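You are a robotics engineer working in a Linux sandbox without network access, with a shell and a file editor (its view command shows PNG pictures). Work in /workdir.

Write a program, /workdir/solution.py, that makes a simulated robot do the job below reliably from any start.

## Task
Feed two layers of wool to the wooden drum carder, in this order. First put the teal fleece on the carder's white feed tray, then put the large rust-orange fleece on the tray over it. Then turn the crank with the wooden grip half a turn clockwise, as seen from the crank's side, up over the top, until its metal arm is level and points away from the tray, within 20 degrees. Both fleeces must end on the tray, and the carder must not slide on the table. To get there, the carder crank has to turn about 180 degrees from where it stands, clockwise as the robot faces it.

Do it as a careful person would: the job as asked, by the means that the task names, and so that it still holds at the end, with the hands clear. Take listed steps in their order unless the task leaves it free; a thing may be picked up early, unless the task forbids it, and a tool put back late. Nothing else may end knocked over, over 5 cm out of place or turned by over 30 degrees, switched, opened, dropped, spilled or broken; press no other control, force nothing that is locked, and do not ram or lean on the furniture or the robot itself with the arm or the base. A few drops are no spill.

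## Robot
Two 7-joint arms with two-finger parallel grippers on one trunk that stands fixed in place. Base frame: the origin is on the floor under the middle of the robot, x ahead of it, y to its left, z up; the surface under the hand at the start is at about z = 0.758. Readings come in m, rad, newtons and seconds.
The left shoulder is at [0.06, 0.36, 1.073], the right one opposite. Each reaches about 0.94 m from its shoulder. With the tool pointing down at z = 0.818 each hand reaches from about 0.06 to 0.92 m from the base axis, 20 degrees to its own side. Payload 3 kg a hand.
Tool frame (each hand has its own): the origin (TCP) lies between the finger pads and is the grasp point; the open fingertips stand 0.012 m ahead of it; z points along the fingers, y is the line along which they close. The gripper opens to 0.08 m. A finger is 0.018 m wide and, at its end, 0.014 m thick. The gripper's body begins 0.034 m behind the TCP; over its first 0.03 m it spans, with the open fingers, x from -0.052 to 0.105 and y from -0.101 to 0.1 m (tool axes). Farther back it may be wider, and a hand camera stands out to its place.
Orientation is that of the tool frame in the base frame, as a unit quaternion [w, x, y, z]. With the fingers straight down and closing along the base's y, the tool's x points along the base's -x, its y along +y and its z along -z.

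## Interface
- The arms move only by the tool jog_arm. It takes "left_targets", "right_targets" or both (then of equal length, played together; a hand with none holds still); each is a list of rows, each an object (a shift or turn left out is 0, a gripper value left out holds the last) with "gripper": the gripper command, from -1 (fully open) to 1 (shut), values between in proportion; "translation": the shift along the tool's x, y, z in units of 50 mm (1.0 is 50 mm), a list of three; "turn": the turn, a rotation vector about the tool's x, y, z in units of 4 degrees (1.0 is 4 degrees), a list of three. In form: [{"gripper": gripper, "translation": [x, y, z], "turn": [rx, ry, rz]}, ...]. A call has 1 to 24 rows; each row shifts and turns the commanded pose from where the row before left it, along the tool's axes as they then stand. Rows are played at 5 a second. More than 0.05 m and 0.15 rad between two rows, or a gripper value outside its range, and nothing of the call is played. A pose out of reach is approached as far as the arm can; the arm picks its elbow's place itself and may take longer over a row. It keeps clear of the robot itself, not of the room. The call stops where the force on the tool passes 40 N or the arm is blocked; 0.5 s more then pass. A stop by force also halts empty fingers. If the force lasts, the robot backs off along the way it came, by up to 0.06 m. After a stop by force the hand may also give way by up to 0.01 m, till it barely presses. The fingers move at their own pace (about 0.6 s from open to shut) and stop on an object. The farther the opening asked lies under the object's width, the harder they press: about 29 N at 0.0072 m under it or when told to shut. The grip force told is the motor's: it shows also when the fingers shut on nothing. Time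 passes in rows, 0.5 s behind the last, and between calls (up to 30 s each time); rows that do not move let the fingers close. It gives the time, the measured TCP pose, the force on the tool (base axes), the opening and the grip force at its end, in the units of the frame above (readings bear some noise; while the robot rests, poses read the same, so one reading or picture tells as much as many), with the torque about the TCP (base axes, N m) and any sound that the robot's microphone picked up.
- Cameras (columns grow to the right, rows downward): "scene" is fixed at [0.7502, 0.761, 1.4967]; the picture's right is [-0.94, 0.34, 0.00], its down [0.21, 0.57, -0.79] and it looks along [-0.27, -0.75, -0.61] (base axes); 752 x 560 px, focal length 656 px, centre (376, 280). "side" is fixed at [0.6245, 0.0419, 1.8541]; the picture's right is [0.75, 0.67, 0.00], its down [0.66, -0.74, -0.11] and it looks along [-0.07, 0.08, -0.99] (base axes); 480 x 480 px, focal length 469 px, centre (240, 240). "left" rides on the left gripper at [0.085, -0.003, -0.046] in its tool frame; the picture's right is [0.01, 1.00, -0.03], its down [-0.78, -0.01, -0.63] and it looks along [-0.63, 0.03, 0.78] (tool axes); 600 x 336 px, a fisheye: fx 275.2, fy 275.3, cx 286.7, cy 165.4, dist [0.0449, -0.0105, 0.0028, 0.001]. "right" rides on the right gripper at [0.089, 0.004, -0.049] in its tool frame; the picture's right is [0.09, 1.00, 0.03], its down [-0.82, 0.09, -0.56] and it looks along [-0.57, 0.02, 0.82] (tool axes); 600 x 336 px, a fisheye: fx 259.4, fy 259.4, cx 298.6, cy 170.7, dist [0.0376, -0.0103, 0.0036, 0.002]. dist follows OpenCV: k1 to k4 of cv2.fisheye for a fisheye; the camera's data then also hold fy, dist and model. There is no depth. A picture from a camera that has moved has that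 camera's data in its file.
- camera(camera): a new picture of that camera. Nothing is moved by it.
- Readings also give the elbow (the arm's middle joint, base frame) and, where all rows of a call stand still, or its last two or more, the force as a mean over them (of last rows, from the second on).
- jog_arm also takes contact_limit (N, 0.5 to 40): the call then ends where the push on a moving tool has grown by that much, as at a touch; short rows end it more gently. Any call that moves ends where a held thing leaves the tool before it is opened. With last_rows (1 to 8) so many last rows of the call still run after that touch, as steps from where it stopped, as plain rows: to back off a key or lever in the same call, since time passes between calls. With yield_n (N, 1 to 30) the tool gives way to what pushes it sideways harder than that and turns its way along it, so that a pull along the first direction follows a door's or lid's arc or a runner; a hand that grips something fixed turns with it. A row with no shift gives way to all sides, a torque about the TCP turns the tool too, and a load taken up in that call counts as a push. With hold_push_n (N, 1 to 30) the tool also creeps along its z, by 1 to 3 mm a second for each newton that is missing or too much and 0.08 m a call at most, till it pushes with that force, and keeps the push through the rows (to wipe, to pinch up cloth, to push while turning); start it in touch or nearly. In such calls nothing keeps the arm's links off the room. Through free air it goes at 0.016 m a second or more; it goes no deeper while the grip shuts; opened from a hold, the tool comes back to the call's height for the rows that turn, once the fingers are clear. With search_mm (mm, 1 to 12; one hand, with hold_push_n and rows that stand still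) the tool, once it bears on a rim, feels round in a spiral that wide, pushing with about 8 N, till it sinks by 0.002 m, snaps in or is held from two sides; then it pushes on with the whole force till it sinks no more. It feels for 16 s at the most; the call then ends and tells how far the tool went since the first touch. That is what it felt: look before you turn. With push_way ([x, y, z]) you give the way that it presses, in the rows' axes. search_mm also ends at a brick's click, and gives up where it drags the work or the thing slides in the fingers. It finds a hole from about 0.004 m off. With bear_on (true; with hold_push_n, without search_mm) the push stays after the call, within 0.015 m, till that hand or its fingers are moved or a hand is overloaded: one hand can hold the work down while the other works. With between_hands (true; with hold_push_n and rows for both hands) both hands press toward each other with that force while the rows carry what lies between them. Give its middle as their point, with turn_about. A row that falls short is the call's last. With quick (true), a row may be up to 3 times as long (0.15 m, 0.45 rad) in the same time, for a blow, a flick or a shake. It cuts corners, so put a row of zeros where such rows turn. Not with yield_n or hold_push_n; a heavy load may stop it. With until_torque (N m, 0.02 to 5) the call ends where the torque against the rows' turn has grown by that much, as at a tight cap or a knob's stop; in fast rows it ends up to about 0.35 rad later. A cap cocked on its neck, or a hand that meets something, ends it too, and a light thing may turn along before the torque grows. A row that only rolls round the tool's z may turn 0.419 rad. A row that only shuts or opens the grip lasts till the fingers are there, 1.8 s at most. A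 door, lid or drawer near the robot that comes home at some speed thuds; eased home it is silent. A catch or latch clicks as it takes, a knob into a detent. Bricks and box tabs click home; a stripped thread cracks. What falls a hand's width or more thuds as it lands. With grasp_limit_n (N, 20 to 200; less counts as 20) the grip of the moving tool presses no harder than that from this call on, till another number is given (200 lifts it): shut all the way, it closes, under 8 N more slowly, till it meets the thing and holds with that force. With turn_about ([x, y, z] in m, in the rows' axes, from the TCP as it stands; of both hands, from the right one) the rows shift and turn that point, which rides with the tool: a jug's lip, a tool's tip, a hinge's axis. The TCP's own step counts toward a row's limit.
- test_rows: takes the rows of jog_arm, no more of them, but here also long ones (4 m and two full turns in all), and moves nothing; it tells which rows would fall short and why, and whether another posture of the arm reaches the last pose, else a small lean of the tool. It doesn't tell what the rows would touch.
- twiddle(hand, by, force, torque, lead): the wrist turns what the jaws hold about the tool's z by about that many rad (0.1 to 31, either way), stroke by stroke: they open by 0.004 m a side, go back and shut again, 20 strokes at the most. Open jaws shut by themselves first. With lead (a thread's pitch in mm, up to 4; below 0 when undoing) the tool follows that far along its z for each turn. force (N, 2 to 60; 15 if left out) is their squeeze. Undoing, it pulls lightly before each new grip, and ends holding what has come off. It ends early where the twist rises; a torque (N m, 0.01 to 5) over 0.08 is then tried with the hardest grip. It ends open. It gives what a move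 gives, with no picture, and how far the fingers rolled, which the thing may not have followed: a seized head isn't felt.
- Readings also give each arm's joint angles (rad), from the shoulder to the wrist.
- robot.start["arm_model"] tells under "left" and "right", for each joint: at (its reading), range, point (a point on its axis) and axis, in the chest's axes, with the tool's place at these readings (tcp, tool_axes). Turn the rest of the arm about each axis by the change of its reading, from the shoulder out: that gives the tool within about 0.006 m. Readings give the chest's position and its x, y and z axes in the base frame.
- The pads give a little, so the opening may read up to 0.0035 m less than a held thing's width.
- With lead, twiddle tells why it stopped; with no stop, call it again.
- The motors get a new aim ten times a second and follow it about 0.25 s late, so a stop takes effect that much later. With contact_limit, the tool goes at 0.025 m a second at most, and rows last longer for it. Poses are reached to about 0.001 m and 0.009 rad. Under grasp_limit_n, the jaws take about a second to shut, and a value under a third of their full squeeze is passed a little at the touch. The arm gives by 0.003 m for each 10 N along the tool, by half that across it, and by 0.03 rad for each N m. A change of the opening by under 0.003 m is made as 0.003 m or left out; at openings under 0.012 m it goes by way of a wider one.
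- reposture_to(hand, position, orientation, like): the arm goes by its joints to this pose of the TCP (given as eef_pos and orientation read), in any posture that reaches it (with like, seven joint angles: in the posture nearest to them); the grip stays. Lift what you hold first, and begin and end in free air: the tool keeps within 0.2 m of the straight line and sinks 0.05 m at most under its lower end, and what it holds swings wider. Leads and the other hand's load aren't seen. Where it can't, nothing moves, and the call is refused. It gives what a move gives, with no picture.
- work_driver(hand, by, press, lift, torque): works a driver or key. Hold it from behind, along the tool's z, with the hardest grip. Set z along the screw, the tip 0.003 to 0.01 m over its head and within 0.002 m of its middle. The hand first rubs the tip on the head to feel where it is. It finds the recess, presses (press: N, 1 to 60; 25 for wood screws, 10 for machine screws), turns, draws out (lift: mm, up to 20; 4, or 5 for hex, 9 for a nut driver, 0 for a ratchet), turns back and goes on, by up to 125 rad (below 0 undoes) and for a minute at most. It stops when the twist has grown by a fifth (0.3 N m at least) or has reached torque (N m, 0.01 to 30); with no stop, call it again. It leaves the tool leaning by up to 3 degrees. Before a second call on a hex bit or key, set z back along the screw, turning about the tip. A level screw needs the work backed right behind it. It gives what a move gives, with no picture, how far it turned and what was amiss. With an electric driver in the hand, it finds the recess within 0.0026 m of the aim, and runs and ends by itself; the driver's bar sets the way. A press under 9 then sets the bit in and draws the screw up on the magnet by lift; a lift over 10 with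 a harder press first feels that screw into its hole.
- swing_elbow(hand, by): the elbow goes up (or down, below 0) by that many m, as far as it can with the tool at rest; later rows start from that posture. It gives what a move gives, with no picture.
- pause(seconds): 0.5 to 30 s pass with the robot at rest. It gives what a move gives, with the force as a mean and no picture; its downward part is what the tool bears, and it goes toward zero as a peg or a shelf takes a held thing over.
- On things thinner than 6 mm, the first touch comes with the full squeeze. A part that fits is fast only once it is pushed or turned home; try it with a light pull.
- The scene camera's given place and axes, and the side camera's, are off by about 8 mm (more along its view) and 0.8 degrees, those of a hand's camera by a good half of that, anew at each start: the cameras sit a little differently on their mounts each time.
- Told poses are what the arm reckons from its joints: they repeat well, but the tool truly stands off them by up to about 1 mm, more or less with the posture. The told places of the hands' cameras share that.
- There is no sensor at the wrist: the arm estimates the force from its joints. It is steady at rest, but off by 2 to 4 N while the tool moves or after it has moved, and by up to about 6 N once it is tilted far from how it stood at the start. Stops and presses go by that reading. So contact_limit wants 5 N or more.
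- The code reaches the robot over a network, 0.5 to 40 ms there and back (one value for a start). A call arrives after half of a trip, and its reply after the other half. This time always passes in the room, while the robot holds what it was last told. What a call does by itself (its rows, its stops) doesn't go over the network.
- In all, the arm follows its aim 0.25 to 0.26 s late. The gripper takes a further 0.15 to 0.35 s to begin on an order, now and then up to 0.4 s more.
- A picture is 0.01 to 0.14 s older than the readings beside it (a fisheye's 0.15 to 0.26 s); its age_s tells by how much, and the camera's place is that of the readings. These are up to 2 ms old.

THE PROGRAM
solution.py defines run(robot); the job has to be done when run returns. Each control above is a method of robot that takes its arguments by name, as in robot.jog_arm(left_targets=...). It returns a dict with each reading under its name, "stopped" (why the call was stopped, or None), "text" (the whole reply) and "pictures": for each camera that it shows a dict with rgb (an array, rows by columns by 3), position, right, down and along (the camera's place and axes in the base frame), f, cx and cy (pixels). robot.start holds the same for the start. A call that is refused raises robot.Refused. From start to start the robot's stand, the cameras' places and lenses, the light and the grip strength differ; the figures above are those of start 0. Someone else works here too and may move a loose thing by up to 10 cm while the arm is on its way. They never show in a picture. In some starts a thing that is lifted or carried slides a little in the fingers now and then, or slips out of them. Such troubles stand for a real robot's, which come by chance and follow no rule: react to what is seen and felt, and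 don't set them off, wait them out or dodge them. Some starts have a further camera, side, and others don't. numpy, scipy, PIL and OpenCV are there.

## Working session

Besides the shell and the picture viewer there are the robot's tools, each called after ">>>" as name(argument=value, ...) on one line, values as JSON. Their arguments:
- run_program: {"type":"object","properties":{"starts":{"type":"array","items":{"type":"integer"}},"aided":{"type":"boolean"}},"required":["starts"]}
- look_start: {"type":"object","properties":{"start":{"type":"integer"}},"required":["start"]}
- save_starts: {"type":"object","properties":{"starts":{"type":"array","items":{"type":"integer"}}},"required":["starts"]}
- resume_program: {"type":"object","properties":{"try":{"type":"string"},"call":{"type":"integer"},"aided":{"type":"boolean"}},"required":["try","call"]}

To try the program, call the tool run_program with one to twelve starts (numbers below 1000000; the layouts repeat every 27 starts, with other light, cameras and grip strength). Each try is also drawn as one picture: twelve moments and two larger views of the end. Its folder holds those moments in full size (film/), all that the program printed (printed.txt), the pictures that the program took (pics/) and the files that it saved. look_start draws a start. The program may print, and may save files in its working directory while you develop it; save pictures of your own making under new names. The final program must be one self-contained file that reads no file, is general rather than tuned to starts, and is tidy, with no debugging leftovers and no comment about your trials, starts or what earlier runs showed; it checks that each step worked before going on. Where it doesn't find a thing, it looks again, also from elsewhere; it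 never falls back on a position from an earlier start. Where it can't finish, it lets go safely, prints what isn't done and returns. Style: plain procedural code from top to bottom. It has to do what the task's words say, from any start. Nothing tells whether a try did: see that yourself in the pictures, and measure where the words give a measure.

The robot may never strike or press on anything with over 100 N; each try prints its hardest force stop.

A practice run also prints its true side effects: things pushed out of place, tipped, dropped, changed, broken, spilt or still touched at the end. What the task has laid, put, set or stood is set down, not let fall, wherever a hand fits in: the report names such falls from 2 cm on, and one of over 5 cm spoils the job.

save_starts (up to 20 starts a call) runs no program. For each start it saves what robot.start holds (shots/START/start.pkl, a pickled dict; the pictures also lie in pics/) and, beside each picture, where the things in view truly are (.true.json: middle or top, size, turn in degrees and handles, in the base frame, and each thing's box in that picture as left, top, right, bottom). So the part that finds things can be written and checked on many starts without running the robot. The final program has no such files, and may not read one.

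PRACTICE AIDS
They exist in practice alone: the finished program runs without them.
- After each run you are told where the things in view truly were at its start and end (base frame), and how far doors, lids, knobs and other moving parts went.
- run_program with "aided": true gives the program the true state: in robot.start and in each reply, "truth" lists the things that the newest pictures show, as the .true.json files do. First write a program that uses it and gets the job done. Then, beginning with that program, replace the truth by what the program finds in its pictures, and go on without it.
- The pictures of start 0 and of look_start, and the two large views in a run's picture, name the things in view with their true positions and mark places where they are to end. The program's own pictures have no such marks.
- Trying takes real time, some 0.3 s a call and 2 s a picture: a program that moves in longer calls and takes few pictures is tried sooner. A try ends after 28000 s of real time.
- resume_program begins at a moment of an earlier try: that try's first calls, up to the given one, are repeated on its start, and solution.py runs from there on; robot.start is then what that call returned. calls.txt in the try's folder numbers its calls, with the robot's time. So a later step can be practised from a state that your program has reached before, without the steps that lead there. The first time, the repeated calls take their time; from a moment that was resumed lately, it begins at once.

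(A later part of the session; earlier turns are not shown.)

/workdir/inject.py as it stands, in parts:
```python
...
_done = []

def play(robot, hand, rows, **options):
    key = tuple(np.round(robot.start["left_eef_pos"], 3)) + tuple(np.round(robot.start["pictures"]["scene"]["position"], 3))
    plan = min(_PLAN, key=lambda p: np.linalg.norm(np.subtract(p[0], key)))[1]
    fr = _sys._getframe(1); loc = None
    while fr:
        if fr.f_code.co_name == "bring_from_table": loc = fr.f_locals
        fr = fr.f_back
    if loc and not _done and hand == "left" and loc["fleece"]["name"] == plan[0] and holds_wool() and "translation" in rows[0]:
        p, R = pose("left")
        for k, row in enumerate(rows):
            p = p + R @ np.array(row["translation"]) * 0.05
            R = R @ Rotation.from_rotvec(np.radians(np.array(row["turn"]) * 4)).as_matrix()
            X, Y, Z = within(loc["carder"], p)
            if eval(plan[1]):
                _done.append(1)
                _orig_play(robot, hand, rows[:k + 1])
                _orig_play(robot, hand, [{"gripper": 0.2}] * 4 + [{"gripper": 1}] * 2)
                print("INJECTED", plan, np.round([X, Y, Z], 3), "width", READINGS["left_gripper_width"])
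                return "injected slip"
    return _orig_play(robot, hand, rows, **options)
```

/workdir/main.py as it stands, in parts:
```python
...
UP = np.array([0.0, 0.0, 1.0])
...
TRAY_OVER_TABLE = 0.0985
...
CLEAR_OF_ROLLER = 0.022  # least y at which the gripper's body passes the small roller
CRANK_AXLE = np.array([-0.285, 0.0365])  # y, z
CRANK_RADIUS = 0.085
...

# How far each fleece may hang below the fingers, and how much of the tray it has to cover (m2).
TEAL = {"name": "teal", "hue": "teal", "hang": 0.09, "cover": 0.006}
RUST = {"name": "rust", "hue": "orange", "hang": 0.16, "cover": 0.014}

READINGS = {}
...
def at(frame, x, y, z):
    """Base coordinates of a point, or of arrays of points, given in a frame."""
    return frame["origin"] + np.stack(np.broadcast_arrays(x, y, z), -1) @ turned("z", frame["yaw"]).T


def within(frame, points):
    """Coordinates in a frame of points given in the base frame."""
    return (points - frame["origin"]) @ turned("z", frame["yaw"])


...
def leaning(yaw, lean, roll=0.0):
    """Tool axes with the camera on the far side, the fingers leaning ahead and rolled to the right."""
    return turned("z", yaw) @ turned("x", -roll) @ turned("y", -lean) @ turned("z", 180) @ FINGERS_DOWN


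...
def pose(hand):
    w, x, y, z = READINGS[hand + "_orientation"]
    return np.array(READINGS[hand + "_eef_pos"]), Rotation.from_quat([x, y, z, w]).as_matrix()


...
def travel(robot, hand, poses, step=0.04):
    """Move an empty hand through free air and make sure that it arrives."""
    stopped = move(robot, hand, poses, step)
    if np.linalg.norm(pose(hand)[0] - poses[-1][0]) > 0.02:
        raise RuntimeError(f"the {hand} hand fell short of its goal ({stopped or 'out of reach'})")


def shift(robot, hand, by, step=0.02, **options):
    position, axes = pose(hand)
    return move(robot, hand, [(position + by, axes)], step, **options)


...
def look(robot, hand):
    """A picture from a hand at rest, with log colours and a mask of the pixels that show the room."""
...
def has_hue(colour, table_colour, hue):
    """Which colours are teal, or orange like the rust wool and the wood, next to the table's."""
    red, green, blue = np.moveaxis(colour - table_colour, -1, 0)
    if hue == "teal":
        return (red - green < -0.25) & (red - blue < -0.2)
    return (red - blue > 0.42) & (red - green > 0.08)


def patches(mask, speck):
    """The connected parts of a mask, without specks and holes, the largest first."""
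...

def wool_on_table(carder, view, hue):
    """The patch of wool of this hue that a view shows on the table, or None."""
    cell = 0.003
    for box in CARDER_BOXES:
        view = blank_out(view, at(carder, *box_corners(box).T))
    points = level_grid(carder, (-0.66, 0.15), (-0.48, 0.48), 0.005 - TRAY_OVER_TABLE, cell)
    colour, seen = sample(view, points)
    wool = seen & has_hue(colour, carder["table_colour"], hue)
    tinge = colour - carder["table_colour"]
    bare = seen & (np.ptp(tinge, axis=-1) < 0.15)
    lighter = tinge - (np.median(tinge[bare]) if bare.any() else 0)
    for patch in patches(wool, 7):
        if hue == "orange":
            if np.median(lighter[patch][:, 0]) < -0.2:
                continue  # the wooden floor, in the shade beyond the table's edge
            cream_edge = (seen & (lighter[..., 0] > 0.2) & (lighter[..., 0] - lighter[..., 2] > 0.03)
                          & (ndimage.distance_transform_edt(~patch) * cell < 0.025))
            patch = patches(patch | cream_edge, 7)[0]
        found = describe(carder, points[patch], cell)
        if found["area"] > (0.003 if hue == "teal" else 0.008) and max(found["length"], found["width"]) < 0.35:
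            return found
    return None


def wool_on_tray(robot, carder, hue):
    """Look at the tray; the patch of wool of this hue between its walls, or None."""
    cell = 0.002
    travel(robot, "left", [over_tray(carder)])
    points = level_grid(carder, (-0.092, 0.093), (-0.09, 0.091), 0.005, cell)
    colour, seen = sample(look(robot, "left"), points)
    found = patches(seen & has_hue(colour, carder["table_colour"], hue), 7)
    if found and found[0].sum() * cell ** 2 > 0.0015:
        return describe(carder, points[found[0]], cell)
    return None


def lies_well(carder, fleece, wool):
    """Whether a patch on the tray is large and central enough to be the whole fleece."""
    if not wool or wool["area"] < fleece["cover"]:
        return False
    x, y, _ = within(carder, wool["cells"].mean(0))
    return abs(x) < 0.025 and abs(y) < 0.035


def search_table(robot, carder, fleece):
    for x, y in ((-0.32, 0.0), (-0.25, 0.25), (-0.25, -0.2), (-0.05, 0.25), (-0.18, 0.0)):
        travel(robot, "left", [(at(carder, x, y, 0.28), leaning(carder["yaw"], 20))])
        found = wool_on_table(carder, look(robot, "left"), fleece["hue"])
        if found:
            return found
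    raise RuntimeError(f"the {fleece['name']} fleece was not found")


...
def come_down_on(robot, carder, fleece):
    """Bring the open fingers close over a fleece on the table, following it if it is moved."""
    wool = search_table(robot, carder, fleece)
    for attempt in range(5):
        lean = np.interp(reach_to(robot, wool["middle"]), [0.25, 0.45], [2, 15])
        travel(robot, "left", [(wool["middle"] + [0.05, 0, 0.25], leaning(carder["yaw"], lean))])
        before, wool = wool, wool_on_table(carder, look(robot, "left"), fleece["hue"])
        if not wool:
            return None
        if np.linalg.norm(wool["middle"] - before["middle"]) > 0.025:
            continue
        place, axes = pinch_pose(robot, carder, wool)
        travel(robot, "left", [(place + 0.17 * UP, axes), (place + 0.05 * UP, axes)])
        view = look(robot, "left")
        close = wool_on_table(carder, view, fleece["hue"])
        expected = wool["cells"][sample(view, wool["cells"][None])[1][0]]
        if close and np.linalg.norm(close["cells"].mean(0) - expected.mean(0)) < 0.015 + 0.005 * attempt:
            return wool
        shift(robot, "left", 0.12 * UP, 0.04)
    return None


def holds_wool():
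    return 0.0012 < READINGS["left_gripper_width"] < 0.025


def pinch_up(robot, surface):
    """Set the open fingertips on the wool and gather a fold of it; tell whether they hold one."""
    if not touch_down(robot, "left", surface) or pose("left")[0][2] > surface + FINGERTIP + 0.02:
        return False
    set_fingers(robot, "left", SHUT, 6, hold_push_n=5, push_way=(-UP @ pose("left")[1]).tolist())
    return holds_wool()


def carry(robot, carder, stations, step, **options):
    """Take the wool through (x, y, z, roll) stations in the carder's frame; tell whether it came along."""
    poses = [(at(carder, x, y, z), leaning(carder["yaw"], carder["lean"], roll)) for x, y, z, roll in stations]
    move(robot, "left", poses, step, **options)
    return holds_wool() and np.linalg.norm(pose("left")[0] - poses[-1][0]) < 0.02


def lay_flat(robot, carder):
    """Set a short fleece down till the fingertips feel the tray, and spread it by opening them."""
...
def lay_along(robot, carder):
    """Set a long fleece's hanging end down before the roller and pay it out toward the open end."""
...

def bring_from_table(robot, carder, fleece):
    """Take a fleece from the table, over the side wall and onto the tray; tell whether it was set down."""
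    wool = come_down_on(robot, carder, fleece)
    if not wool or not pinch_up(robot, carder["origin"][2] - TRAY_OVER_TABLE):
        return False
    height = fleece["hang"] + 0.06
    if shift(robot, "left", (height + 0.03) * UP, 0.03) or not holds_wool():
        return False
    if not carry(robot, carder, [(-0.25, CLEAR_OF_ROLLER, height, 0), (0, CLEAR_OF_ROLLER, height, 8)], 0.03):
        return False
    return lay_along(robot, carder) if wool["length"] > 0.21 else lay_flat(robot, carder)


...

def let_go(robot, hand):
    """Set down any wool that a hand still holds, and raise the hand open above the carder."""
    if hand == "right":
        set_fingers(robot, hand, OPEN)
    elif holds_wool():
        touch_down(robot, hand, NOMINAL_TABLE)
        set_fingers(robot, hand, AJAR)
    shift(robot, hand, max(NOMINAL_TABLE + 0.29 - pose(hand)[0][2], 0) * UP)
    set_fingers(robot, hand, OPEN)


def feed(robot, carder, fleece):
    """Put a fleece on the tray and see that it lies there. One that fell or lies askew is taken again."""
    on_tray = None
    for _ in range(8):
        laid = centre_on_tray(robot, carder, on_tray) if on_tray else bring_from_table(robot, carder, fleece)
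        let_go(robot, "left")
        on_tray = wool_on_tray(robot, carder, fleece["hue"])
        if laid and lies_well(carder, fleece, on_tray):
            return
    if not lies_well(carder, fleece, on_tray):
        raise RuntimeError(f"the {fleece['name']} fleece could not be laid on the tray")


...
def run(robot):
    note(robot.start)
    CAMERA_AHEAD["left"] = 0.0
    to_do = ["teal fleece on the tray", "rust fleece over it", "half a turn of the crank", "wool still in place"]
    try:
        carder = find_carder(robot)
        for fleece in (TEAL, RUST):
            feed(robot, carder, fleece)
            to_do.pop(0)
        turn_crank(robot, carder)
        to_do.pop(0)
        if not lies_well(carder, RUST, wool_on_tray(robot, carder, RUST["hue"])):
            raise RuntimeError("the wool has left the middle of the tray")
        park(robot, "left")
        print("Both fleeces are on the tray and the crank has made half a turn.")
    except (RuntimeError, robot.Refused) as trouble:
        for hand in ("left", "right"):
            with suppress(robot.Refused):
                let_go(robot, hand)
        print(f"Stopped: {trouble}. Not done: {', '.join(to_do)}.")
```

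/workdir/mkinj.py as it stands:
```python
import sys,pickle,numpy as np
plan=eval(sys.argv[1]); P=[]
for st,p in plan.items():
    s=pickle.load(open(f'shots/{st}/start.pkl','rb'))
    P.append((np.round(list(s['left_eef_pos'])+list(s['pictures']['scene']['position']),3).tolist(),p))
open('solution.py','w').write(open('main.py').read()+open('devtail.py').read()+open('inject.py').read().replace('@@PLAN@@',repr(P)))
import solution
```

View /workdir/v/a.png

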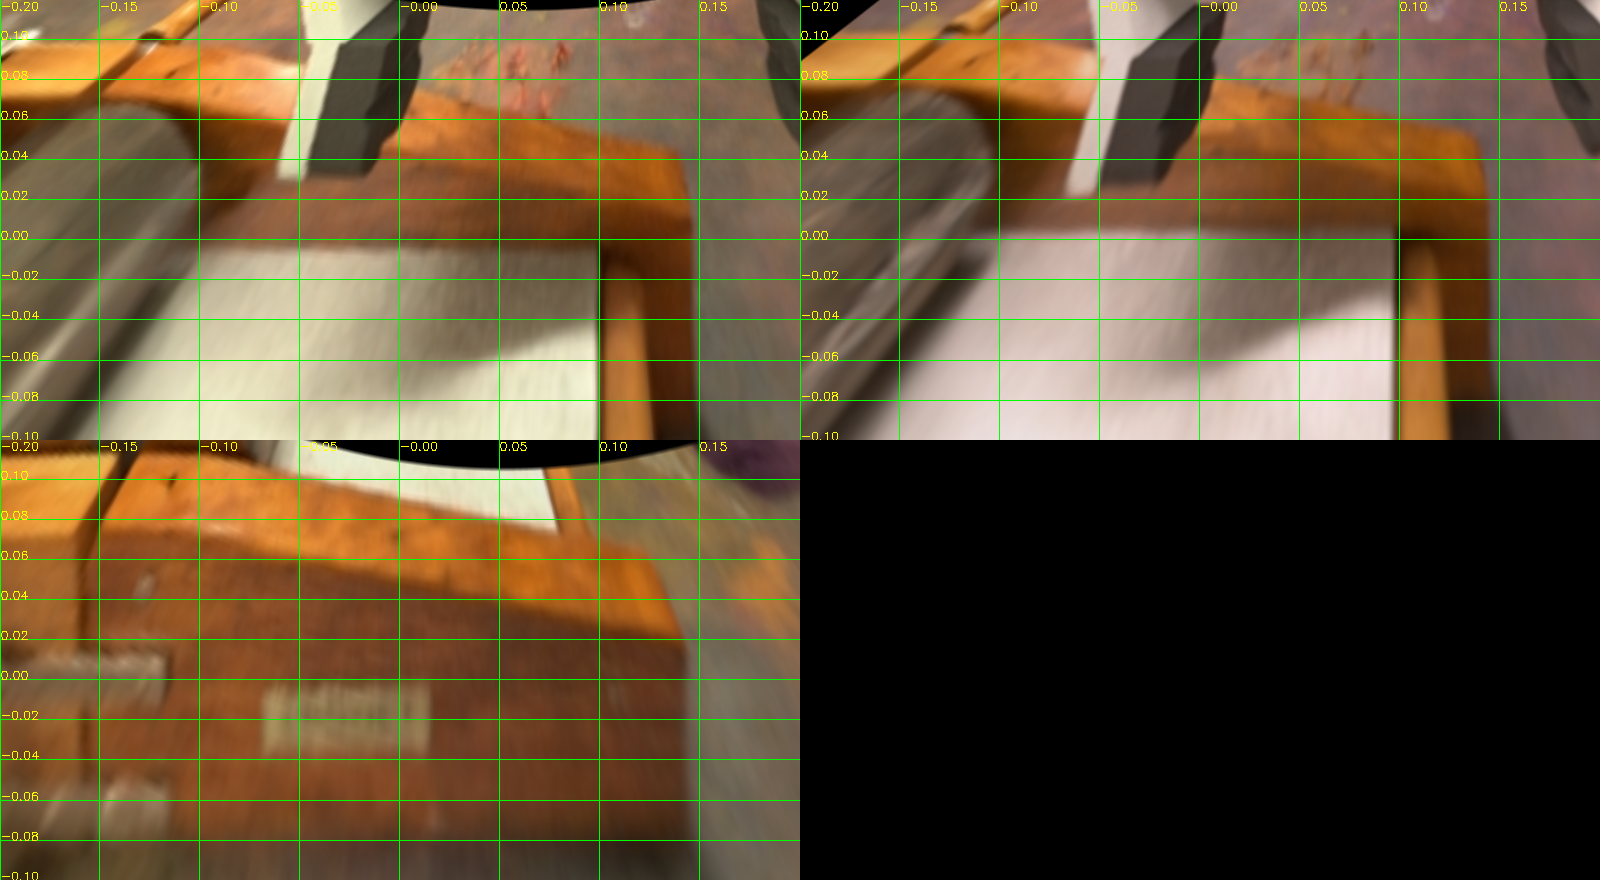

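```bash
cd /workdir && cp main.py main_v2.py && python3 - <<'EOF'
s=open('main.py').read()
def rep(a,b):
    global s
    assert s.count(a)==1,a
    s=s.replace(a,b)
rep("return (red - green < -0.25) & (red - blue < -0.2)","return (red - green < -0.25) & (red - blue < -0.2) & (red < 0.4)")
rep('''# How far each fleece may hang below the fingers, and how much of the tray it has to cover (m2).
TEAL = {"name": "teal", "hue": "teal", "hang": 0.09, "cover": 0.006}
RUST = {"name": "rust", "hue": "orange", "hang": 0.16, "cover": 0.014}
''','''# How far each fleece may hang below the fingers, and the least area (m2) that it covers when crumpled.
TEAL = {"name": "teal", "hue": "teal", "hang": 0.09, "area": 0.003}
RUST = {"name": "rust", "hue": "orange", "hang": 0.16, "area": 0.008}
''')
rep('''CRANK_AXLE = np''','''NEAR_WALL_X, WALL_HEIGHT, WALL_SLOPE = -0.113, 0.05, 12.5  # its top falls toward the open end
CRANK_AXLE = np''')
rep('''def wool_on_table(carder, view, hue):
    """The patch of wool of this hue that a view shows on the table, or None."""''','''def wool_on_table(carder, view, fleece):
    """The patch of a fleece's wool that a view shows on the table, or None."""''')
rep('''wool = seen & has_hue(colour, carder["table_colour"], hue)''','''wool = seen & has_hue(colour, carder["table_colour"], fleece["hue"])''')
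rep('''        if hue == "orange":
            if np''','''        if fleece is RUST:
            if np''')
rep('''found["area"] > (0.003 if hue == "teal" else 0.008) and''','''found["area"] > fleece["area"] and''')
s=s.replace('''wool_on_table(carder, look(robot, "left"), fleece["hue"])''','''wool_on_table(carder, look(robot, "left"), fleece)''')
rep('''wool_on_table(carder, view, fleece["hue"])''','''wool_on_table(carder, view, fleece)''')
rep('''def wool_on_tray(robot, carder, hue):
    """Look at the tray; the patch of wool of this hue between its walls, or None."""''','''def wool_on_tray(robot, carder, fleece):
    """Look at the tray; the patch of a fleece's wool between its walls, or None."""''')
rep('''found = patches(seen & has_hue(colour, carder["table_colour"], hue), 7)
    if found and found[0].sum() * cell ** 2 > 0.0015:''','''found = patches(seen & has_hue(colour, carder["table_colour"], fleece["hue"]), 7)
    if found and found[0].sum() * cell ** 2 > fleece["area"] / 4:''')
rep('''wool["area"] < fleece["cover"]''','''wool["area"] < fleece["area"]''')
rep('''wool_on_tray(robot, carder, RUST["hue"])''','''wool_on_tray(robot, carder, RUST)''')
a=s.index("def bring_from_table"); b=s.index("def let_go")
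s=s[:a]+'''def bring_to_tray(robot, carder, fleece, wool):
    """Lift the pinched wool over the side wall and onto the tray; tell whether it was set down there."""
    x, _, z = within(carder, pose("left")[0])
    height = WALL_HEIGHT + fleece["hang"] + 0.01
    if shift(robot, "left", (height - max(z, -0.03)) * UP, 0.03) or not holds_wool():
        return False
    way = [(max(x, -0.25), CLEAR_OF_ROLLER, height, 0), (0, CLEAR_OF_ROLLER, height, 8)]
    if not carry(robot, carder, way, 0.03):
        return False
    return lay_along(robot, carder) if wool["length"] > 0.21 else lay_flat(robot, carder)


'''+s[b:]
rep('''def carry(robot''','''def pinch_on_carder(robot, carder, wool):
    """Pinch wool that lies on the tray or hangs over its near wall; tell whether the fingers hold it."""
    cells = within(carder, wool["cells"])
    x, y, _ = cells.mean(0)
    if cells[:, 0].max() < -0.03:
        place = at(carder, NEAR_WALL_X, y, WALL_HEIGHT - y * np.tan(np.radians(WALL_SLOPE)))
        axes = leaning(carder["yaw"], carder["lean"], WALL_SLOPE)
    else:
        place = at(carder, np.clip(x, -0.045, 0.04), np.clip(y, CLEAR_OF_ROLLER, 0.05), 0)
        axes = leaning(carder["yaw"], max(carder["lean"], 15))
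    travel(robot, "left", [(place + 0.12 * UP, axes), (place + 0.06 * UP, axes)])
    return pinch_up(robot, place[2])


def carry(robot''')
a=s.index("    on_tray = None\n"); b=s.index("        let_go(robot, \"left\")\n        on_tray")
s=s[:a]+'''    on_tray = None
    for _ in range(6):
        if on_tray:
            wool, held = on_tray, pinch_on_carder(robot, carder, on_tray)
        else:
            wool = come_down_on(robot, carder, fleece)
            held = wool and pinch_up(robot, carder["origin"][2] - TRAY_OVER_TABLE)
        laid = held and bring_to_tray(robot, carder, fleece, wool)
'''+s[b:]
rep('''wool_on_tray(robot, carder, fleece["hue"])''','''wool_on_tray(robot, carder, fleece)''')
open('main.py','w').write(s)
i=open('inject.py').read().replace('bring_from_table','bring_to_tray')
i=i.replace('''def play(robot, hand, rows, **options):
    key = tuple(np.round(robot.start["left_eef_pos"], 3)) + tuple(np.round(robot.start["pictures"]["scene"]["position"], 3))
    plan = min(_PLAN, key=lambda p: np.linalg.norm(np.subtract(p[0], key)))[1]
''','''def _plan(robot):
    key = tuple(np.round(robot.start["left_eef_pos"], 3)) + tuple(np.round(robot.start["pictures"]["scene"]["position"], 3))
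    return min(_PLAN, key=lambda p: np.linalg.norm(np.subtract(p[0], key)))[1]


_orig_wool_on_table = wool_on_table


def wool_on_table(carder, view, fleece):
    plan = _plan(_sys._getframe(1).f_locals["robot"])
    w = _orig_wool_on_table(carder, view, fleece)
    if w and plan[0] == "moved " + fleece["name"] and len(_done) < 2:
        _done.append(1); print("INJECTED", plan)
        w = dict(w, middle=w["middle"] + plan[1], cells=w["cells"] + plan[1])
    return w


def play(robot, hand, rows, **options):
    plan = _plan(robot)
''')
open('inject.py','w').write(i)
EOF
python3 mkinj.py "{3:('teal','X>-0.125'),4:('teal','X>-0.06'),8:('rust','X>-0.02'),9:('rust','X>-0.09'),10:('teal','X>-0.15'),11:('moved teal',[0.05,0.06,0]),12:('moved rust',[0.04,-0.07,0]),13:('rust','Y<-0.04 and X>-0.02')}"
```

```text
(no output)
```

>>> run_program(starts=[3,4,8,9,10,11,12,13], aided=true)

```text
start 3: the program ran to its end; ended at 130 s after 109 calls; force stops 0; side effects: none; picture: runs/014_start3/film.png
truly, at the start (base frame, m): teal wool fleece middle [0.375, -0.085, 0.756], its own corners [[0.299, -0.017, 0.756], [0.327, -0.175, 0.756], [0.45, -0.153, 0.756], [0.422, 0.005, 0.756]], 100% lying open; carder feed tray top [0.758, 0.092, 0.851], turned -84.0 degrees; rust and gold wool fleece middle [0.346, 0.183, 0.756], its own corners [[0.24, 0.302, 0.756], [0.268, 0.045, 0.756], [0.452, 0.065, 0.756], [0.425, 0.322, 0.756]], 100% lying open; carder crank middle [0.647, -0.181, 0.888], turned to -130.0 degrees (shut 0.0, open 360.0); wooden crank grip middle [0.584, -0.128, 0.888], turned to -0.0 degrees (shut 0.0, open 360.0); carding drum middle [0.789, -0.191, 0.887], turned to -130.0 degrees (shut 0.0, open 360.0); small carding roller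 middle [0.813, -0.033, 0.899], turned to 34.9 degrees (shut 0.0, open 360.0)
truly, at the end (base frame, m): teal wool fleece middle [0.639, 0.114, 0.878], its own corners [[0.6, 0.154, 0.816], [0.633, 0.097, 0.842], [0.691, 0.095, 0.866], [0.675, 0.189, 0.864]], 54% lying open; carder feed tray top [0.758, 0.092, 0.851], turned -84.0 degrees; rust and gold wool fleece middle [0.346, 0.183, 0.756], its own corners [[0.24, 0.302, 0.756], [0.268, 0.045, 0.756], [0.452, 0.065, 0.756], [0.425, 0.322, 0.756]], 100% lying open; carder crank middle [0.647, -0.181, 0.888], turned to -130.0 degrees (shut 0.0, open 360.0); small carding roller middle [0.813, -0.033, 0.899], turned to 34.9 degrees (shut 0.0, open 360.0); drum carder middle [0.784, -0.052, 0.871], turned -84.0 degrees; wooden crank grip middle [0.584, -0.128, 0.888], turned to -0.0 degrees (shut 0.0, open 360.0); carding drum middle [0.789, -0.191, 0.887], turned to -130.0 degrees (shut 0.0, open 360.0); flat plastic bag middle [0.952, 0.178, 0.753], its own corners [[0.879, 0.166, 0.754], [0.983, 0.111, 0.753], [1.025, 0.19, 0.753], [0.921, 0.245, 0.754]], 100% lying open; brown wool roving middle [0.989, 0.186, 0.764]; orange silk twist middle [1.022, 0.117, 0.76]; copper sparkle fibre middle [1.033, 0.045, 0.768]; grey wool hank middle [1.015, 0.262, 0.771]; blue wool tuft middle [1.045, 0.142, 0.762]; flat plastic bag middle [0.991, 0.301, 0.753], its own corners [[0.95, 0.353, 0.753], [0.967, 0.239, 0.754], [1.032, 0.248, 0.753], [1.016, 0.362, 0.754]], 100% lying open; plum wool fleece middle [0.752, 0.438, 0.756], its own corners [[0.688, 0.517, 0.756], [0.691, 0.357, 0.756], [0.816, 0.359, 0.756], [0.813, 0.519, 0.756]], 100% lying open
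truly, parts that move: carder crank turns from 0 (shut) to 360 (open) degrees: -130 at the start, -130 to -130 on the way, -130 at the end; wooden crank grip turns from 0 (shut) to 360 (open) degrees: -0 at the start, -0 to -0 on the way, -0 at the end; carding drum turns from 0 (shut) to 360 (open) degrees: -130 at the start, -130 to -130 on the way, -130 at the end; small carding roller turns from 0 (shut) to 360 (open) degrees: 34.9 at the start, 34.9 to 34.9 on the way, 34.9 at the end; idler pulley turns from 0 (shut) to 360 (open) degrees: 124.7 at the start, 124.7 to 124.7 on the way, 124.7 at the end
INJECTED ('teal', 'X>-0.125') [-0.111  0.022  0.15 ] width 0.0
Stopped: the teal fleece could not be laid on the tray. Not done: teal fleece on the tray, rust fleece over it, half a turn of the crank, wool still in place.
clock 130.0 calls 109 pics 27

start 4: the program ran to its end; ended at 175 s after 121 calls; force stops 0; side effects: none; picture: runs/014_start4/film.png
truly, at the start (base frame, m): teal wool fleece middle [0.395, -0.124, 0.77], its own corners [[0.326, -0.05, 0.77], [0.34, -0.209, 0.77], [0.464, -0.199, 0.77], [0.451, -0.039, 0.77]], 100% lying open; carder feed tray top [0.793, 0.017, 0.866], turned -89.0 degrees; rust and gold wool fleece middle [0.391, 0.146, 0.77], its own corners [[0.296, 0.273, 0.77], [0.3, 0.015, 0.77], [0.486, 0.018, 0.77], [0.482, 0.276, 0.77]], 100% lying open; carder crank middle [0.657, -0.245, 0.902], turned to -130.0 degrees (shut 0.0, open 360.0); wooden crank grip middle [0.6, -0.186, 0.902], turned to -0.0 degrees (shut 0.0, open 360.0); carding drum middle [0.798, -0.267, 0.902], turned to -130.0 degrees (shut 0.0, open 360.0)
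truly, at the end (base frame, m): teal wool fleece middle [0.801, -0.016, 0.872], its own corners [[0.76, -0.058, 0.869], [0.721, -0.038, 0.869], [0.841, -0.068, 0.869], [0.881, -0.033, 0.87]], 58% lying open; carder feed tray top [0.793, 0.017, 0.866], turned -89.0 degrees; rust and gold wool fleece middle [0.787, 0.01, 0.881], its own corners [[0.757, -0.005, 0.88], [0.697, -0.071, 0.869], [0.88, -0.069, 0.869], [0.877, -0.011, 0.876]], 58% lying open; carder crank middle [0.658, -0.296, 0.902], turned to 51.2 degrees (shut 0.0, open 360.0); wooden crank grip middle [0.602, -0.356, 0.901], turned to -176.1 degrees (shut 0.0, open 360.0)
truly, parts that move: carder crank turns from 0 (shut) to 360 (open) degrees: -130 at the start, -130 to 51.2 on the way, 51.2 at the end; wooden crank grip turns from 0 (shut) to 360 (open) degrees: -0 at the start, -176.1 to 5.1 on the way, -176.1 at the end; carding drum turns from 0 (shut) to 360 (open) degrees: -130 at the start, -130 to 51.2 on the way, 51.2 at the end; small carding roller turns from 0 (shut) to 360 (open) degrees: 34.9 at the start, -13.7 to 34.9 on the way, -13.7 at the end; idler pulley turns from 0 (shut) to 360 (open) degrees: 124.7 at the start, -49.1 to 124.7 on the way, -49.1 at the end
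INJECTED ('teal', 'X>-0.06') [-0.056  0.022  0.15 ] width 0.0
Both fleeces are on the tray and the crank has made half a turn.
clock 175.2 calls 121 pics 19

start 8: the program ran to its end; ended at 172 s after 121 calls; force stops 0; side effects: none; picture: runs/014_start8/film.png
truly, at the start (base frame, m): teal wool fleece middle [0.384, -0.048, 0.771], its own corners [[0.308, 0.019, 0.771], [0.337, -0.138, 0.771], [0.46, -0.116, 0.771], [0.431, 0.042, 0.771]], 100% lying open; carder feed tray top [0.767, 0.13, 0.867], turned -84.0 degrees; rust and gold wool fleece middle [0.354, 0.22, 0.771], its own corners [[0.247, 0.338, 0.771], [0.276, 0.081, 0.771], [0.461, 0.102, 0.771], [0.432, 0.359, 0.771]], 100% lying open; carder crank middle [0.657, -0.143, 0.903], turned to -130.0 degrees (shut 0.0, open 360.0); wooden crank grip middle [0.594, -0.09, 0.903], turned to -0.0 degrees (shut 0.0, open 360.0); carding drum middle [0.799, -0.152, 0.902], turned to -130.0 degrees (shut 0.0, open 360.0); small carding roller middle [0.822, 0.006, 0.914], turned to 34.9 degrees (shut 0.0, open 360.0); drum carder middle [0.793, -0.013, 0.886], turned -84.0 degrees; idler pulley middle [0.948, -0.231, 0.903], turned to 124.7 degrees (shut 0.0, open 360.0); white packing brush middle [0.782, -0.385, 0.794], turned -1.0 degrees
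truly, at the end (base frame, m): teal wool fleece middle [0.75, 0.203, 0.876], its own corners [[0.679, 0.208, 0.873], [0.683, 0.236, 0.87], [0.806, 0.259, 0.87], [0.797, 0.246, 0.875]], 58% lying open; carder feed tray top [0.767, 0.13, 0.867], turned -84.0 degrees; rust and gold wool fleece middle [0.766, 0.161, 0.885], its own corners [[0.657, 0.232, 0.87], [0.675, 0.138, 0.869], [0.845, 0.195, 0.885], [0.835, 0.272, 0.866]], 65% lying open; carder crank middle [0.662, -0.194, 0.903], turned to 49.9 degrees (shut 0.0, open 360.0); plum wool fleece middle [0.758, 0.477, 0.771], its own corners [[0.694, 0.555, 0.771], [0.698, 0.395, 0.771], [0.822, 0.398, 0.771], [0.819, 0.558, 0.771]], 100% lying open
truly, parts that move: carder crank turns from 0 (shut) to 360 (open) degrees: -130 at the start, -130 to 49.9 on the way, 49.9 at the end; wooden crank grip turns from 0 (shut) to 360 (open) degrees: -0 at the start, -179.4 to 0.4 on the way, -179.4 at the end; carding drum turns from 0 (shut) to 360 (open) degrees: -130 at the start, -130 to 49.9 on the way, 49.9 at the end; small carding roller turns from 0 (shut) to 360 (open) degrees: 34.9 at the start, -13.4 to 34.9 on the way, -13.4 at the end; idler pulley turns from 0 (shut) to 360 (open) degrees: 124.7 at the start, -47.9 to 124.7 on the way, -47.9 at the end
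INJECTED ('rust', 'X>-0.02') [0.    0.022 0.22 ] width 0.0
Both fleeces are on the tray and the crank has made half a turn.
clock 172.0 calls 121 pics 19

start 9: the program ran to its end; ended at 164 s after 108 calls; force stops 0; side effects: none; picture: runs/014_start9/film.png
truly, at the start (base frame, m): teal wool fleece middle [0.37, -0.192, 0.77], its own corners [[0.309, -0.11, 0.77], [0.306, -0.27, 0.77], [0.431, -0.273, 0.77], [0.434, -0.113, 0.77]], 100% lying open; carder feed tray top [0.781, -0.092, 0.866], turned -95.0 degrees; rust and gold wool fleece middle [0.394, 0.077, 0.77], its own corners [[0.313, 0.214, 0.77], [0.29, -0.043, 0.77], [0.475, -0.059, 0.77], [0.498, 0.198, 0.77]], 100% lying open; carder crank middle [0.619, -0.338, 0.902], turned to -130.0 degrees (shut 0.0, open 360.0); wooden crank grip middle [0.567, -0.274, 0.902], turned to -0.0 degrees (shut 0.0, open 360.0); carding drum middle [0.757, -0.375, 0.902], turned to -130.0 degrees (shut 0.0, open 360.0)
truly, at the end (base frame, m): teal wool fleece middle [0.783, -0.024, 0.868], its own corners [[0.716, 0.05, 0.863], [0.725, -0.107, 0.869], [0.849, -0.1, 0.869], [0.841, 0.054, 0.853]], 100% lying open; carder feed tray top [0.781, -0.092, 0.866], turned -95.0 degrees; rust and gold wool fleece middle [0.754, -0.012, 0.894], its own corners [[0.809, -0.006, 0.873], [0.735, 0.012, 0.882], [0.735, -0.132, 0.869], [0.799, -0.061, 0.874]], 47% lying open; carder crank middle [0.619, -0.338, 0.902], turned to -130.0 degrees (shut 0.0, open 360.0); small carding roller middle [0.811, -0.225, 0.913], turned to 34.9 degrees (shut 0.0, open 360.0); drum carder middle [0.778, -0.237, 0.885], turned -95.0 degrees; wooden crank grip middle [0.567, -0.274, 0.902], turned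 to -0.0 degrees (shut 0.0, open 360.0); carding drum middle [0.757, -0.375, 0.902], turned to -130.0 degrees (shut 0.0, open 360.0); flat plastic bag middle [0.988, -0.045, 0.768], its own corners [[0.913, -0.043, 0.768], [1.005, -0.117, 0.768], [1.062, -0.047, 0.768], [0.97, 0.027, 0.768]], 100% lying open; brown wool roving middle [1.025, -0.044, 0.779]; orange silk twist middle [1.045, -0.118, 0.774]; copper sparkle fibre middle [1.041, -0.19, 0.783]; blue wool tuft middle [1.072, -0.097, 0.776]; grey wool hank middle [1.066, 0.026, 0.786]; doffer pin middle [0.632, -0.763, 0.777], turned -23.0 degrees; flat plastic bag middle [1.049, 0.068, 0.768], its own corners [[1.019, 0.127, 0.768], [1.013, 0.012, 0.768], [1.079, 0.009, 0.768], [1.085, 0.124, 0.769]], 100% lying open
truly, parts that move: carder crank turns from 0 (shut) to 360 (open) degrees: -130 at the start, -130 to -130 on the way, -130 at the end; wooden crank grip turns from 0 (shut) to 360 (open) degrees: -0 at the start, -0 to -0 on the way, -0 at the end; carding drum turns from 0 (shut) to 360 (open) degrees: -130 at the start, -130 to -130 on the way, -130 at the end; small carding roller turns from 0 (shut) to 360 (open) degrees: 34.9 at the start, 34.9 to 34.9 on the way, 34.9 at the end; idler pulley turns from 0 (shut) to 360 (open) degrees: 124.7 at the start, 124.7 to 124.7 on the way, 124.7 at the end
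INJECTED ('rust', 'X>-0.09') [-0.083  0.022  0.22 ] width 0.0
Stopped: the rust fleece could not be laid on the tray. Not done: rust fleece over it, half a turn of the crank, wool still in place.
clock 164.1 calls 108 pics 16

start 10: the program ran to its end; ended at 190 s after 130 calls; force stops 0; side effects: none; picture: runs/014_start10/film.png
truly, at the start (base frame, m): teal wool fleece middle [0.46, -0.095, 0.758], its own corners [[0.391, -0.021, 0.758], [0.404, -0.18, 0.758], [0.529, -0.17, 0.758], [0.516, -0.01, 0.758]], 100% lying open; carder feed tray top [0.858, 0.044, 0.853], turned -89.0 degrees; rust and gold wool fleece middle [0.457, 0.175, 0.758], its own corners [[0.362, 0.303, 0.758], [0.365, 0.045, 0.758], [0.551, 0.047, 0.758], [0.548, 0.305, 0.758]], 100% lying open; carder crank middle [0.722, -0.216, 0.89], turned to -130.0 degrees (shut 0.0, open 360.0); wooden crank grip middle [0.664, -0.158, 0.89], turned to -0.0 degrees (shut 0.0, open 360.0); carding drum middle [0.862, -0.24, 0.889], turned to -130.0 degrees (shut 0.0, open 360.0); white packing brush middle [0.78, -0.48, 0.782], turned -5.0 degrees
truly, at the end (base frame, m): teal wool fleece middle [0.863, 0.059, 0.856], its own corners [[0.952, 0.106, 0.856], [0.887, -0.039, 0.856], [0.773, 0.011, 0.856], [0.838, 0.156, 0.856]], 100% lying open; carder feed tray top [0.858, 0.044, 0.853], turned -89.0 degrees; rust and gold wool fleece middle [0.862, 0.07, 0.868], its own corners [[0.77, 0.053, 0.857], [0.772, -0.023, 0.856], [0.956, -0.018, 0.856], [0.925, 0.1, 0.861]], 63% lying open; carder crank middle [0.722, -0.268, 0.89], turned to 50.5 degrees (shut 0.0, open 360.0)
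truly, parts that move: carder crank turns from 0 (shut) to 360 (open) degrees: -130 at the start, -130.5 to 50.5 on the way, 50.5 at the end; wooden crank grip turns from 0 (shut) to 360 (open) degrees: -0 at the start, -175.2 to 5.3 on the way, -174.8 at the end; carding drum turns from 0 (shut) to 360 (open) degrees: -130 at the start, -130.5 to 50.5 on the way, 50.5 at the end; small carding roller turns from 0 (shut) to 360 (open) degrees: 34.9 at the start, -13.5 to 35 on the way, -13.5 at the end; belt tension pulley turns from 0 (shut) to 360 (open) degrees: 185.2 at the start, -71.9 to 185.9 on the way, -71.9 at the end; idler pulley turns from 0 (shut) to 360 (open) degrees: 124.7 at the start, -48.4 to 125.2 on the way, -48.4 at the end
INJECTED ('teal', 'X>-0.15') [-0.139  0.022  0.15 ] width 0.0
Both fleeces are on the tray and the crank has made half a turn.
clock 189.7 calls 130 pics 22

start 11: the program ran to its end; ended at 165 s after 121 calls; force stops 0; side effects: none; picture: runs/014_start11/film.png
truly, at the start (base frame, m): teal wool fleece middle [0.401, -0.104, 0.765], its own corners [[0.326, -0.036, 0.765], [0.353, -0.193, 0.765], [0.477, -0.172, 0.765], [0.449, -0.014, 0.765]], 100% lying open; carder feed tray top [0.785, 0.072, 0.861], turned -84.0 degrees; rust and gold wool fleece middle [0.373, 0.165, 0.765], its own corners [[0.267, 0.284, 0.765], [0.294, 0.027, 0.765], [0.479, 0.046, 0.765], [0.452, 0.303, 0.765]], 100% lying open; carder crank middle [0.673, -0.2, 0.897], turned to -130.0 degrees (shut 0.0, open 360.0); wooden crank grip middle [0.61, -0.147, 0.897], turned to -0.0 degrees (shut 0.0, open 360.0); small carding roller middle [0.84, -0.053, 0.908], turned to 34.9 degrees (shut 0.0, open 360.0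); drum carder middle [0.81, -0.071, 0.88], turned -84.0 degrees
truly, at the end (base frame, m): teal wool fleece middle [0.784, 0.082, 0.865], its own corners [[0.717, 0.15, 0.863], [0.727, 0.044, 0.863], [0.841, 0.055, 0.863], [0.839, 0.162, 0.863]], 86% lying open; carder feed tray top [0.785, 0.072, 0.861], turned -84.0 degrees; rust and gold wool fleece middle [0.78, 0.078, 0.884], its own corners [[0.726, 0.089, 0.869], [0.71, 0.005, 0.863], [0.88, 0.007, 0.863], [0.834, 0.089, 0.869]], 51% lying open; carder crank middle [0.678, -0.251, 0.897], turned to 51.0 degrees (shut 0.0, open 360.0); plum wool fleece middle [0.779, 0.418, 0.765], its own corners [[0.715, 0.497, 0.765], [0.718, 0.337, 0.765], [0.843, 0.339, 0.765], [0.84, 0.499, 0.765]], 100% lying open
truly, parts that move: carder crank turns from 0 (shut) to 360 (open) degrees: -130 at the start, -130 to 51.1 on the way, 51 at the end; wooden crank grip turns from 0 (shut) to 360 (open) degrees: -0 at the start, -178.5 to 1.4 on the way, -178.4 at the end; small carding roller turns from 0 (shut) to 360 (open) degrees: 34.9 at the start, -13.7 to 34.9 on the way, -13.7 at the end; carding drum turns from 0 (shut) to 360 (open) degrees: -130 at the start, -130 to 51.1 on the way, 51 at the end; idler pulley turns from 0 (shut) to 360 (open) degrees: 124.7 at the start, -49 to 124.7 on the way, -48.9 at the end
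INJECTED ('moved teal', [0.05, 0.06, 0])
INJECTED ('moved teal', [0.05, 0.06, 0])
Both fleeces are on the tray and the crank has made half a turn.
clock 164.6 calls 121 pics 21

start 12: the program ran to its end; ended at 169 s after 121 calls; force stops 0; side effects: none; picture: runs/014_start12/film.png
truly, at the start (base frame, m): teal wool fleece middle [0.346, -0.109, 0.759], its own corners [[0.278, -0.034, 0.759], [0.288, -0.193, 0.759], [0.413, -0.185, 0.759], [0.403, -0.026, 0.759]], 100% lying open; carder feed tray top [0.746, 0.023, 0.855], turned -90.0 degrees; rust and gold wool fleece middle [0.347, 0.161, 0.759], its own corners [[0.255, 0.29, 0.759], [0.253, 0.032, 0.759], [0.439, 0.031, 0.759], [0.441, 0.289, 0.759]], 100% lying open; carder crank middle [0.605, -0.235, 0.891], turned to -130.0 degrees (shut 0.0, open 360.0); wooden crank grip middle [0.549, -0.176, 0.891], turned to -0.0 degrees (shut 0.0, open 360.0); carding drum middle [0.746, -0.261, 0.891], turned to -130.0 degrees (shut 0.0, open 360.0); small carding roller middle [0.787, -0.107, 0.902], turned to 34.9 degrees (shut 0.0, open 360.0)
truly, at the end (base frame, m): teal wool fleece middle [0.744, 0.036, 0.858], its own corners [[0.678, 0.112, 0.858], [0.686, -0.047, 0.857], [0.81, -0.041, 0.857], [0.801, 0.118, 0.857]], 100% lying open; carder feed tray top [0.746, 0.023, 0.855], turned -90.0 degrees; rust and gold wool fleece middle [0.744, 0.035, 0.87], its own corners [[0.689, 0.043, 0.863], [0.654, -0.056, 0.857], [0.839, -0.049, 0.858], [0.838, 0.018, 0.858]], 61% lying open; carder crank middle [0.605, -0.287, 0.891], turned to 51.1 degrees (shut 0.0, open 360.0); wooden crank grip middle [0.548, -0.346, 0.89], turned to -177.8 degrees (shut 0.0, open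 360.0); doffer pin middle [0.649, -0.689, 0.765], turned 27.0 degrees
truly, parts that move: carder crank turns from 0 (shut) to 360 (open) degrees: -130 at the start, -130.8 to 51.1 on the way, 51.1 at the end; wooden crank grip turns from 0 (shut) to 360 (open) degrees: -0 at the start, -177.8 to 3.7 on the way, -177.8 at the end; carding drum turns from 0 (shut) to 360 (open) degrees: -130 at the start, -130.8 to 51.1 on the way, 51.1 at the end; small carding roller turns from 0 (shut) to 360 (open) degrees: 34.9 at the start, -13.7 to 35.1 on the way, -13.7 at the end; idler pulley turns from 0 (shut) to 360 (open) degrees: 124.7 at the start, -49 to 125.5 on the way, -49 at the end
INJECTED ('moved rust', [0.04, -0.07, 0])
INJECTED ('moved rust', [0.04, -0.07, 0])
Both fleeces are on the tray and the crank has made half a turn.
clock 168.7 calls 121 pics 21

start 13: the program ran to its end; ended at 179 s after 122 calls; force stops 0; side effects: none; picture: runs/014_start13/film.png
truly, at the start (base frame, m): teal wool fleece middle [0.358, -0.053, 0.755], its own corners [[0.286, 0.018, 0.755], [0.307, -0.141, 0.755], [0.431, -0.124, 0.755], [0.41, 0.034, 0.755]], 100% lying open; carder feed tray top [0.75, 0.105, 0.851], turned -87.0 degrees; rust and gold wool fleece middle [0.342, 0.216, 0.755], its own corners [[0.242, 0.34, 0.755], [0.257, 0.082, 0.755], [0.443, 0.093, 0.755], [0.428, 0.351, 0.755]], 100% lying open; carder crank middle [0.626, -0.162, 0.887], turned to -130.0 degrees (shut 0.0, open 360.0); wooden crank grip middle [0.565, -0.106, 0.887], turned to -0.0 degrees (shut 0.0, open 360.0); carding drum middle [0.767, -0.178, 0.887], turned to -130.0 degrees (shut 0.0, open 360.0); small carding roller middle [0.799, -0.022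, 0.898], turned to 34.9 degrees (shut 0.0, open 360.0); drum carder middle [0.768, -0.039, 0.87], turned -87.0 degrees; idler pulley middle [0.912, -0.265, 0.887], turned to 124.7 degrees (shut 0.0, open 360.0)
truly, at the end (base frame, m): teal wool fleece middle [0.738, 0.124, 0.857], its own corners [[0.67, 0.163, 0.853], [0.686, 0.041, 0.853], [0.794, 0.093, 0.853], [0.787, 0.158, 0.853]], 82% lying open; carder feed tray top [0.75, 0.105, 0.851], turned -87.0 degrees; rust and gold wool fleece middle [0.753, 0.114, 0.869], its own corners [[0.66, 0.087, 0.856], [0.663, 0.027, 0.853], [0.847, 0.033, 0.853], [0.843, 0.09, 0.854]], 59% lying open; carder crank middle [0.629, -0.213, 0.887], turned to 50.2 degrees (shut 0.0, open 360.0); plum wool fleece middle [0.759, 0.452, 0.755], its own corners [[0.699, 0.533, 0.755], [0.694, 0.373, 0.755], [0.819, 0.37, 0.755], [0.824, 0.53, 0.755]], 100% lying open
truly, parts that move: carder crank turns from 0 (shut) to 360 (open) degrees: -130 at the start, -131.7 to 50.2 on the way, 50.2 at the end; wooden crank grip turns from 0 (shut) to 360 (open) degrees: -0 at the start, -174.3 to 7.7 on the way, -174.3 at the end; carding drum turns from 0 (shut) to 360 (open) degrees: -130 at the start, -131.7 to 50.2 on the way, 50.2 at the end; small carding roller turns from 0 (shut) to 360 (open) degrees: 34.9 at the start, -13.5 to 35.3 on the way, -13.5 at the end; idler pulley turns from 0 (shut) to 360 (open) degrees: 124.7 at the start, -48.1 to 126.3 on the way, -48.1 at the end; belt tension pulley turns from 0 (shut) to 360 (open) degrees: 185.2 at the start, -71.4 to 187.5 on the way, -71.4 at the end
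INJECTED ('rust', 'Y<-0.04 and X>-0.02') [ 0.    -0.045  0.16 ] width 0.0
Both fleeces are on the tray and the crank has made half a turn.
clock 179.2 calls 122 pics 19
```

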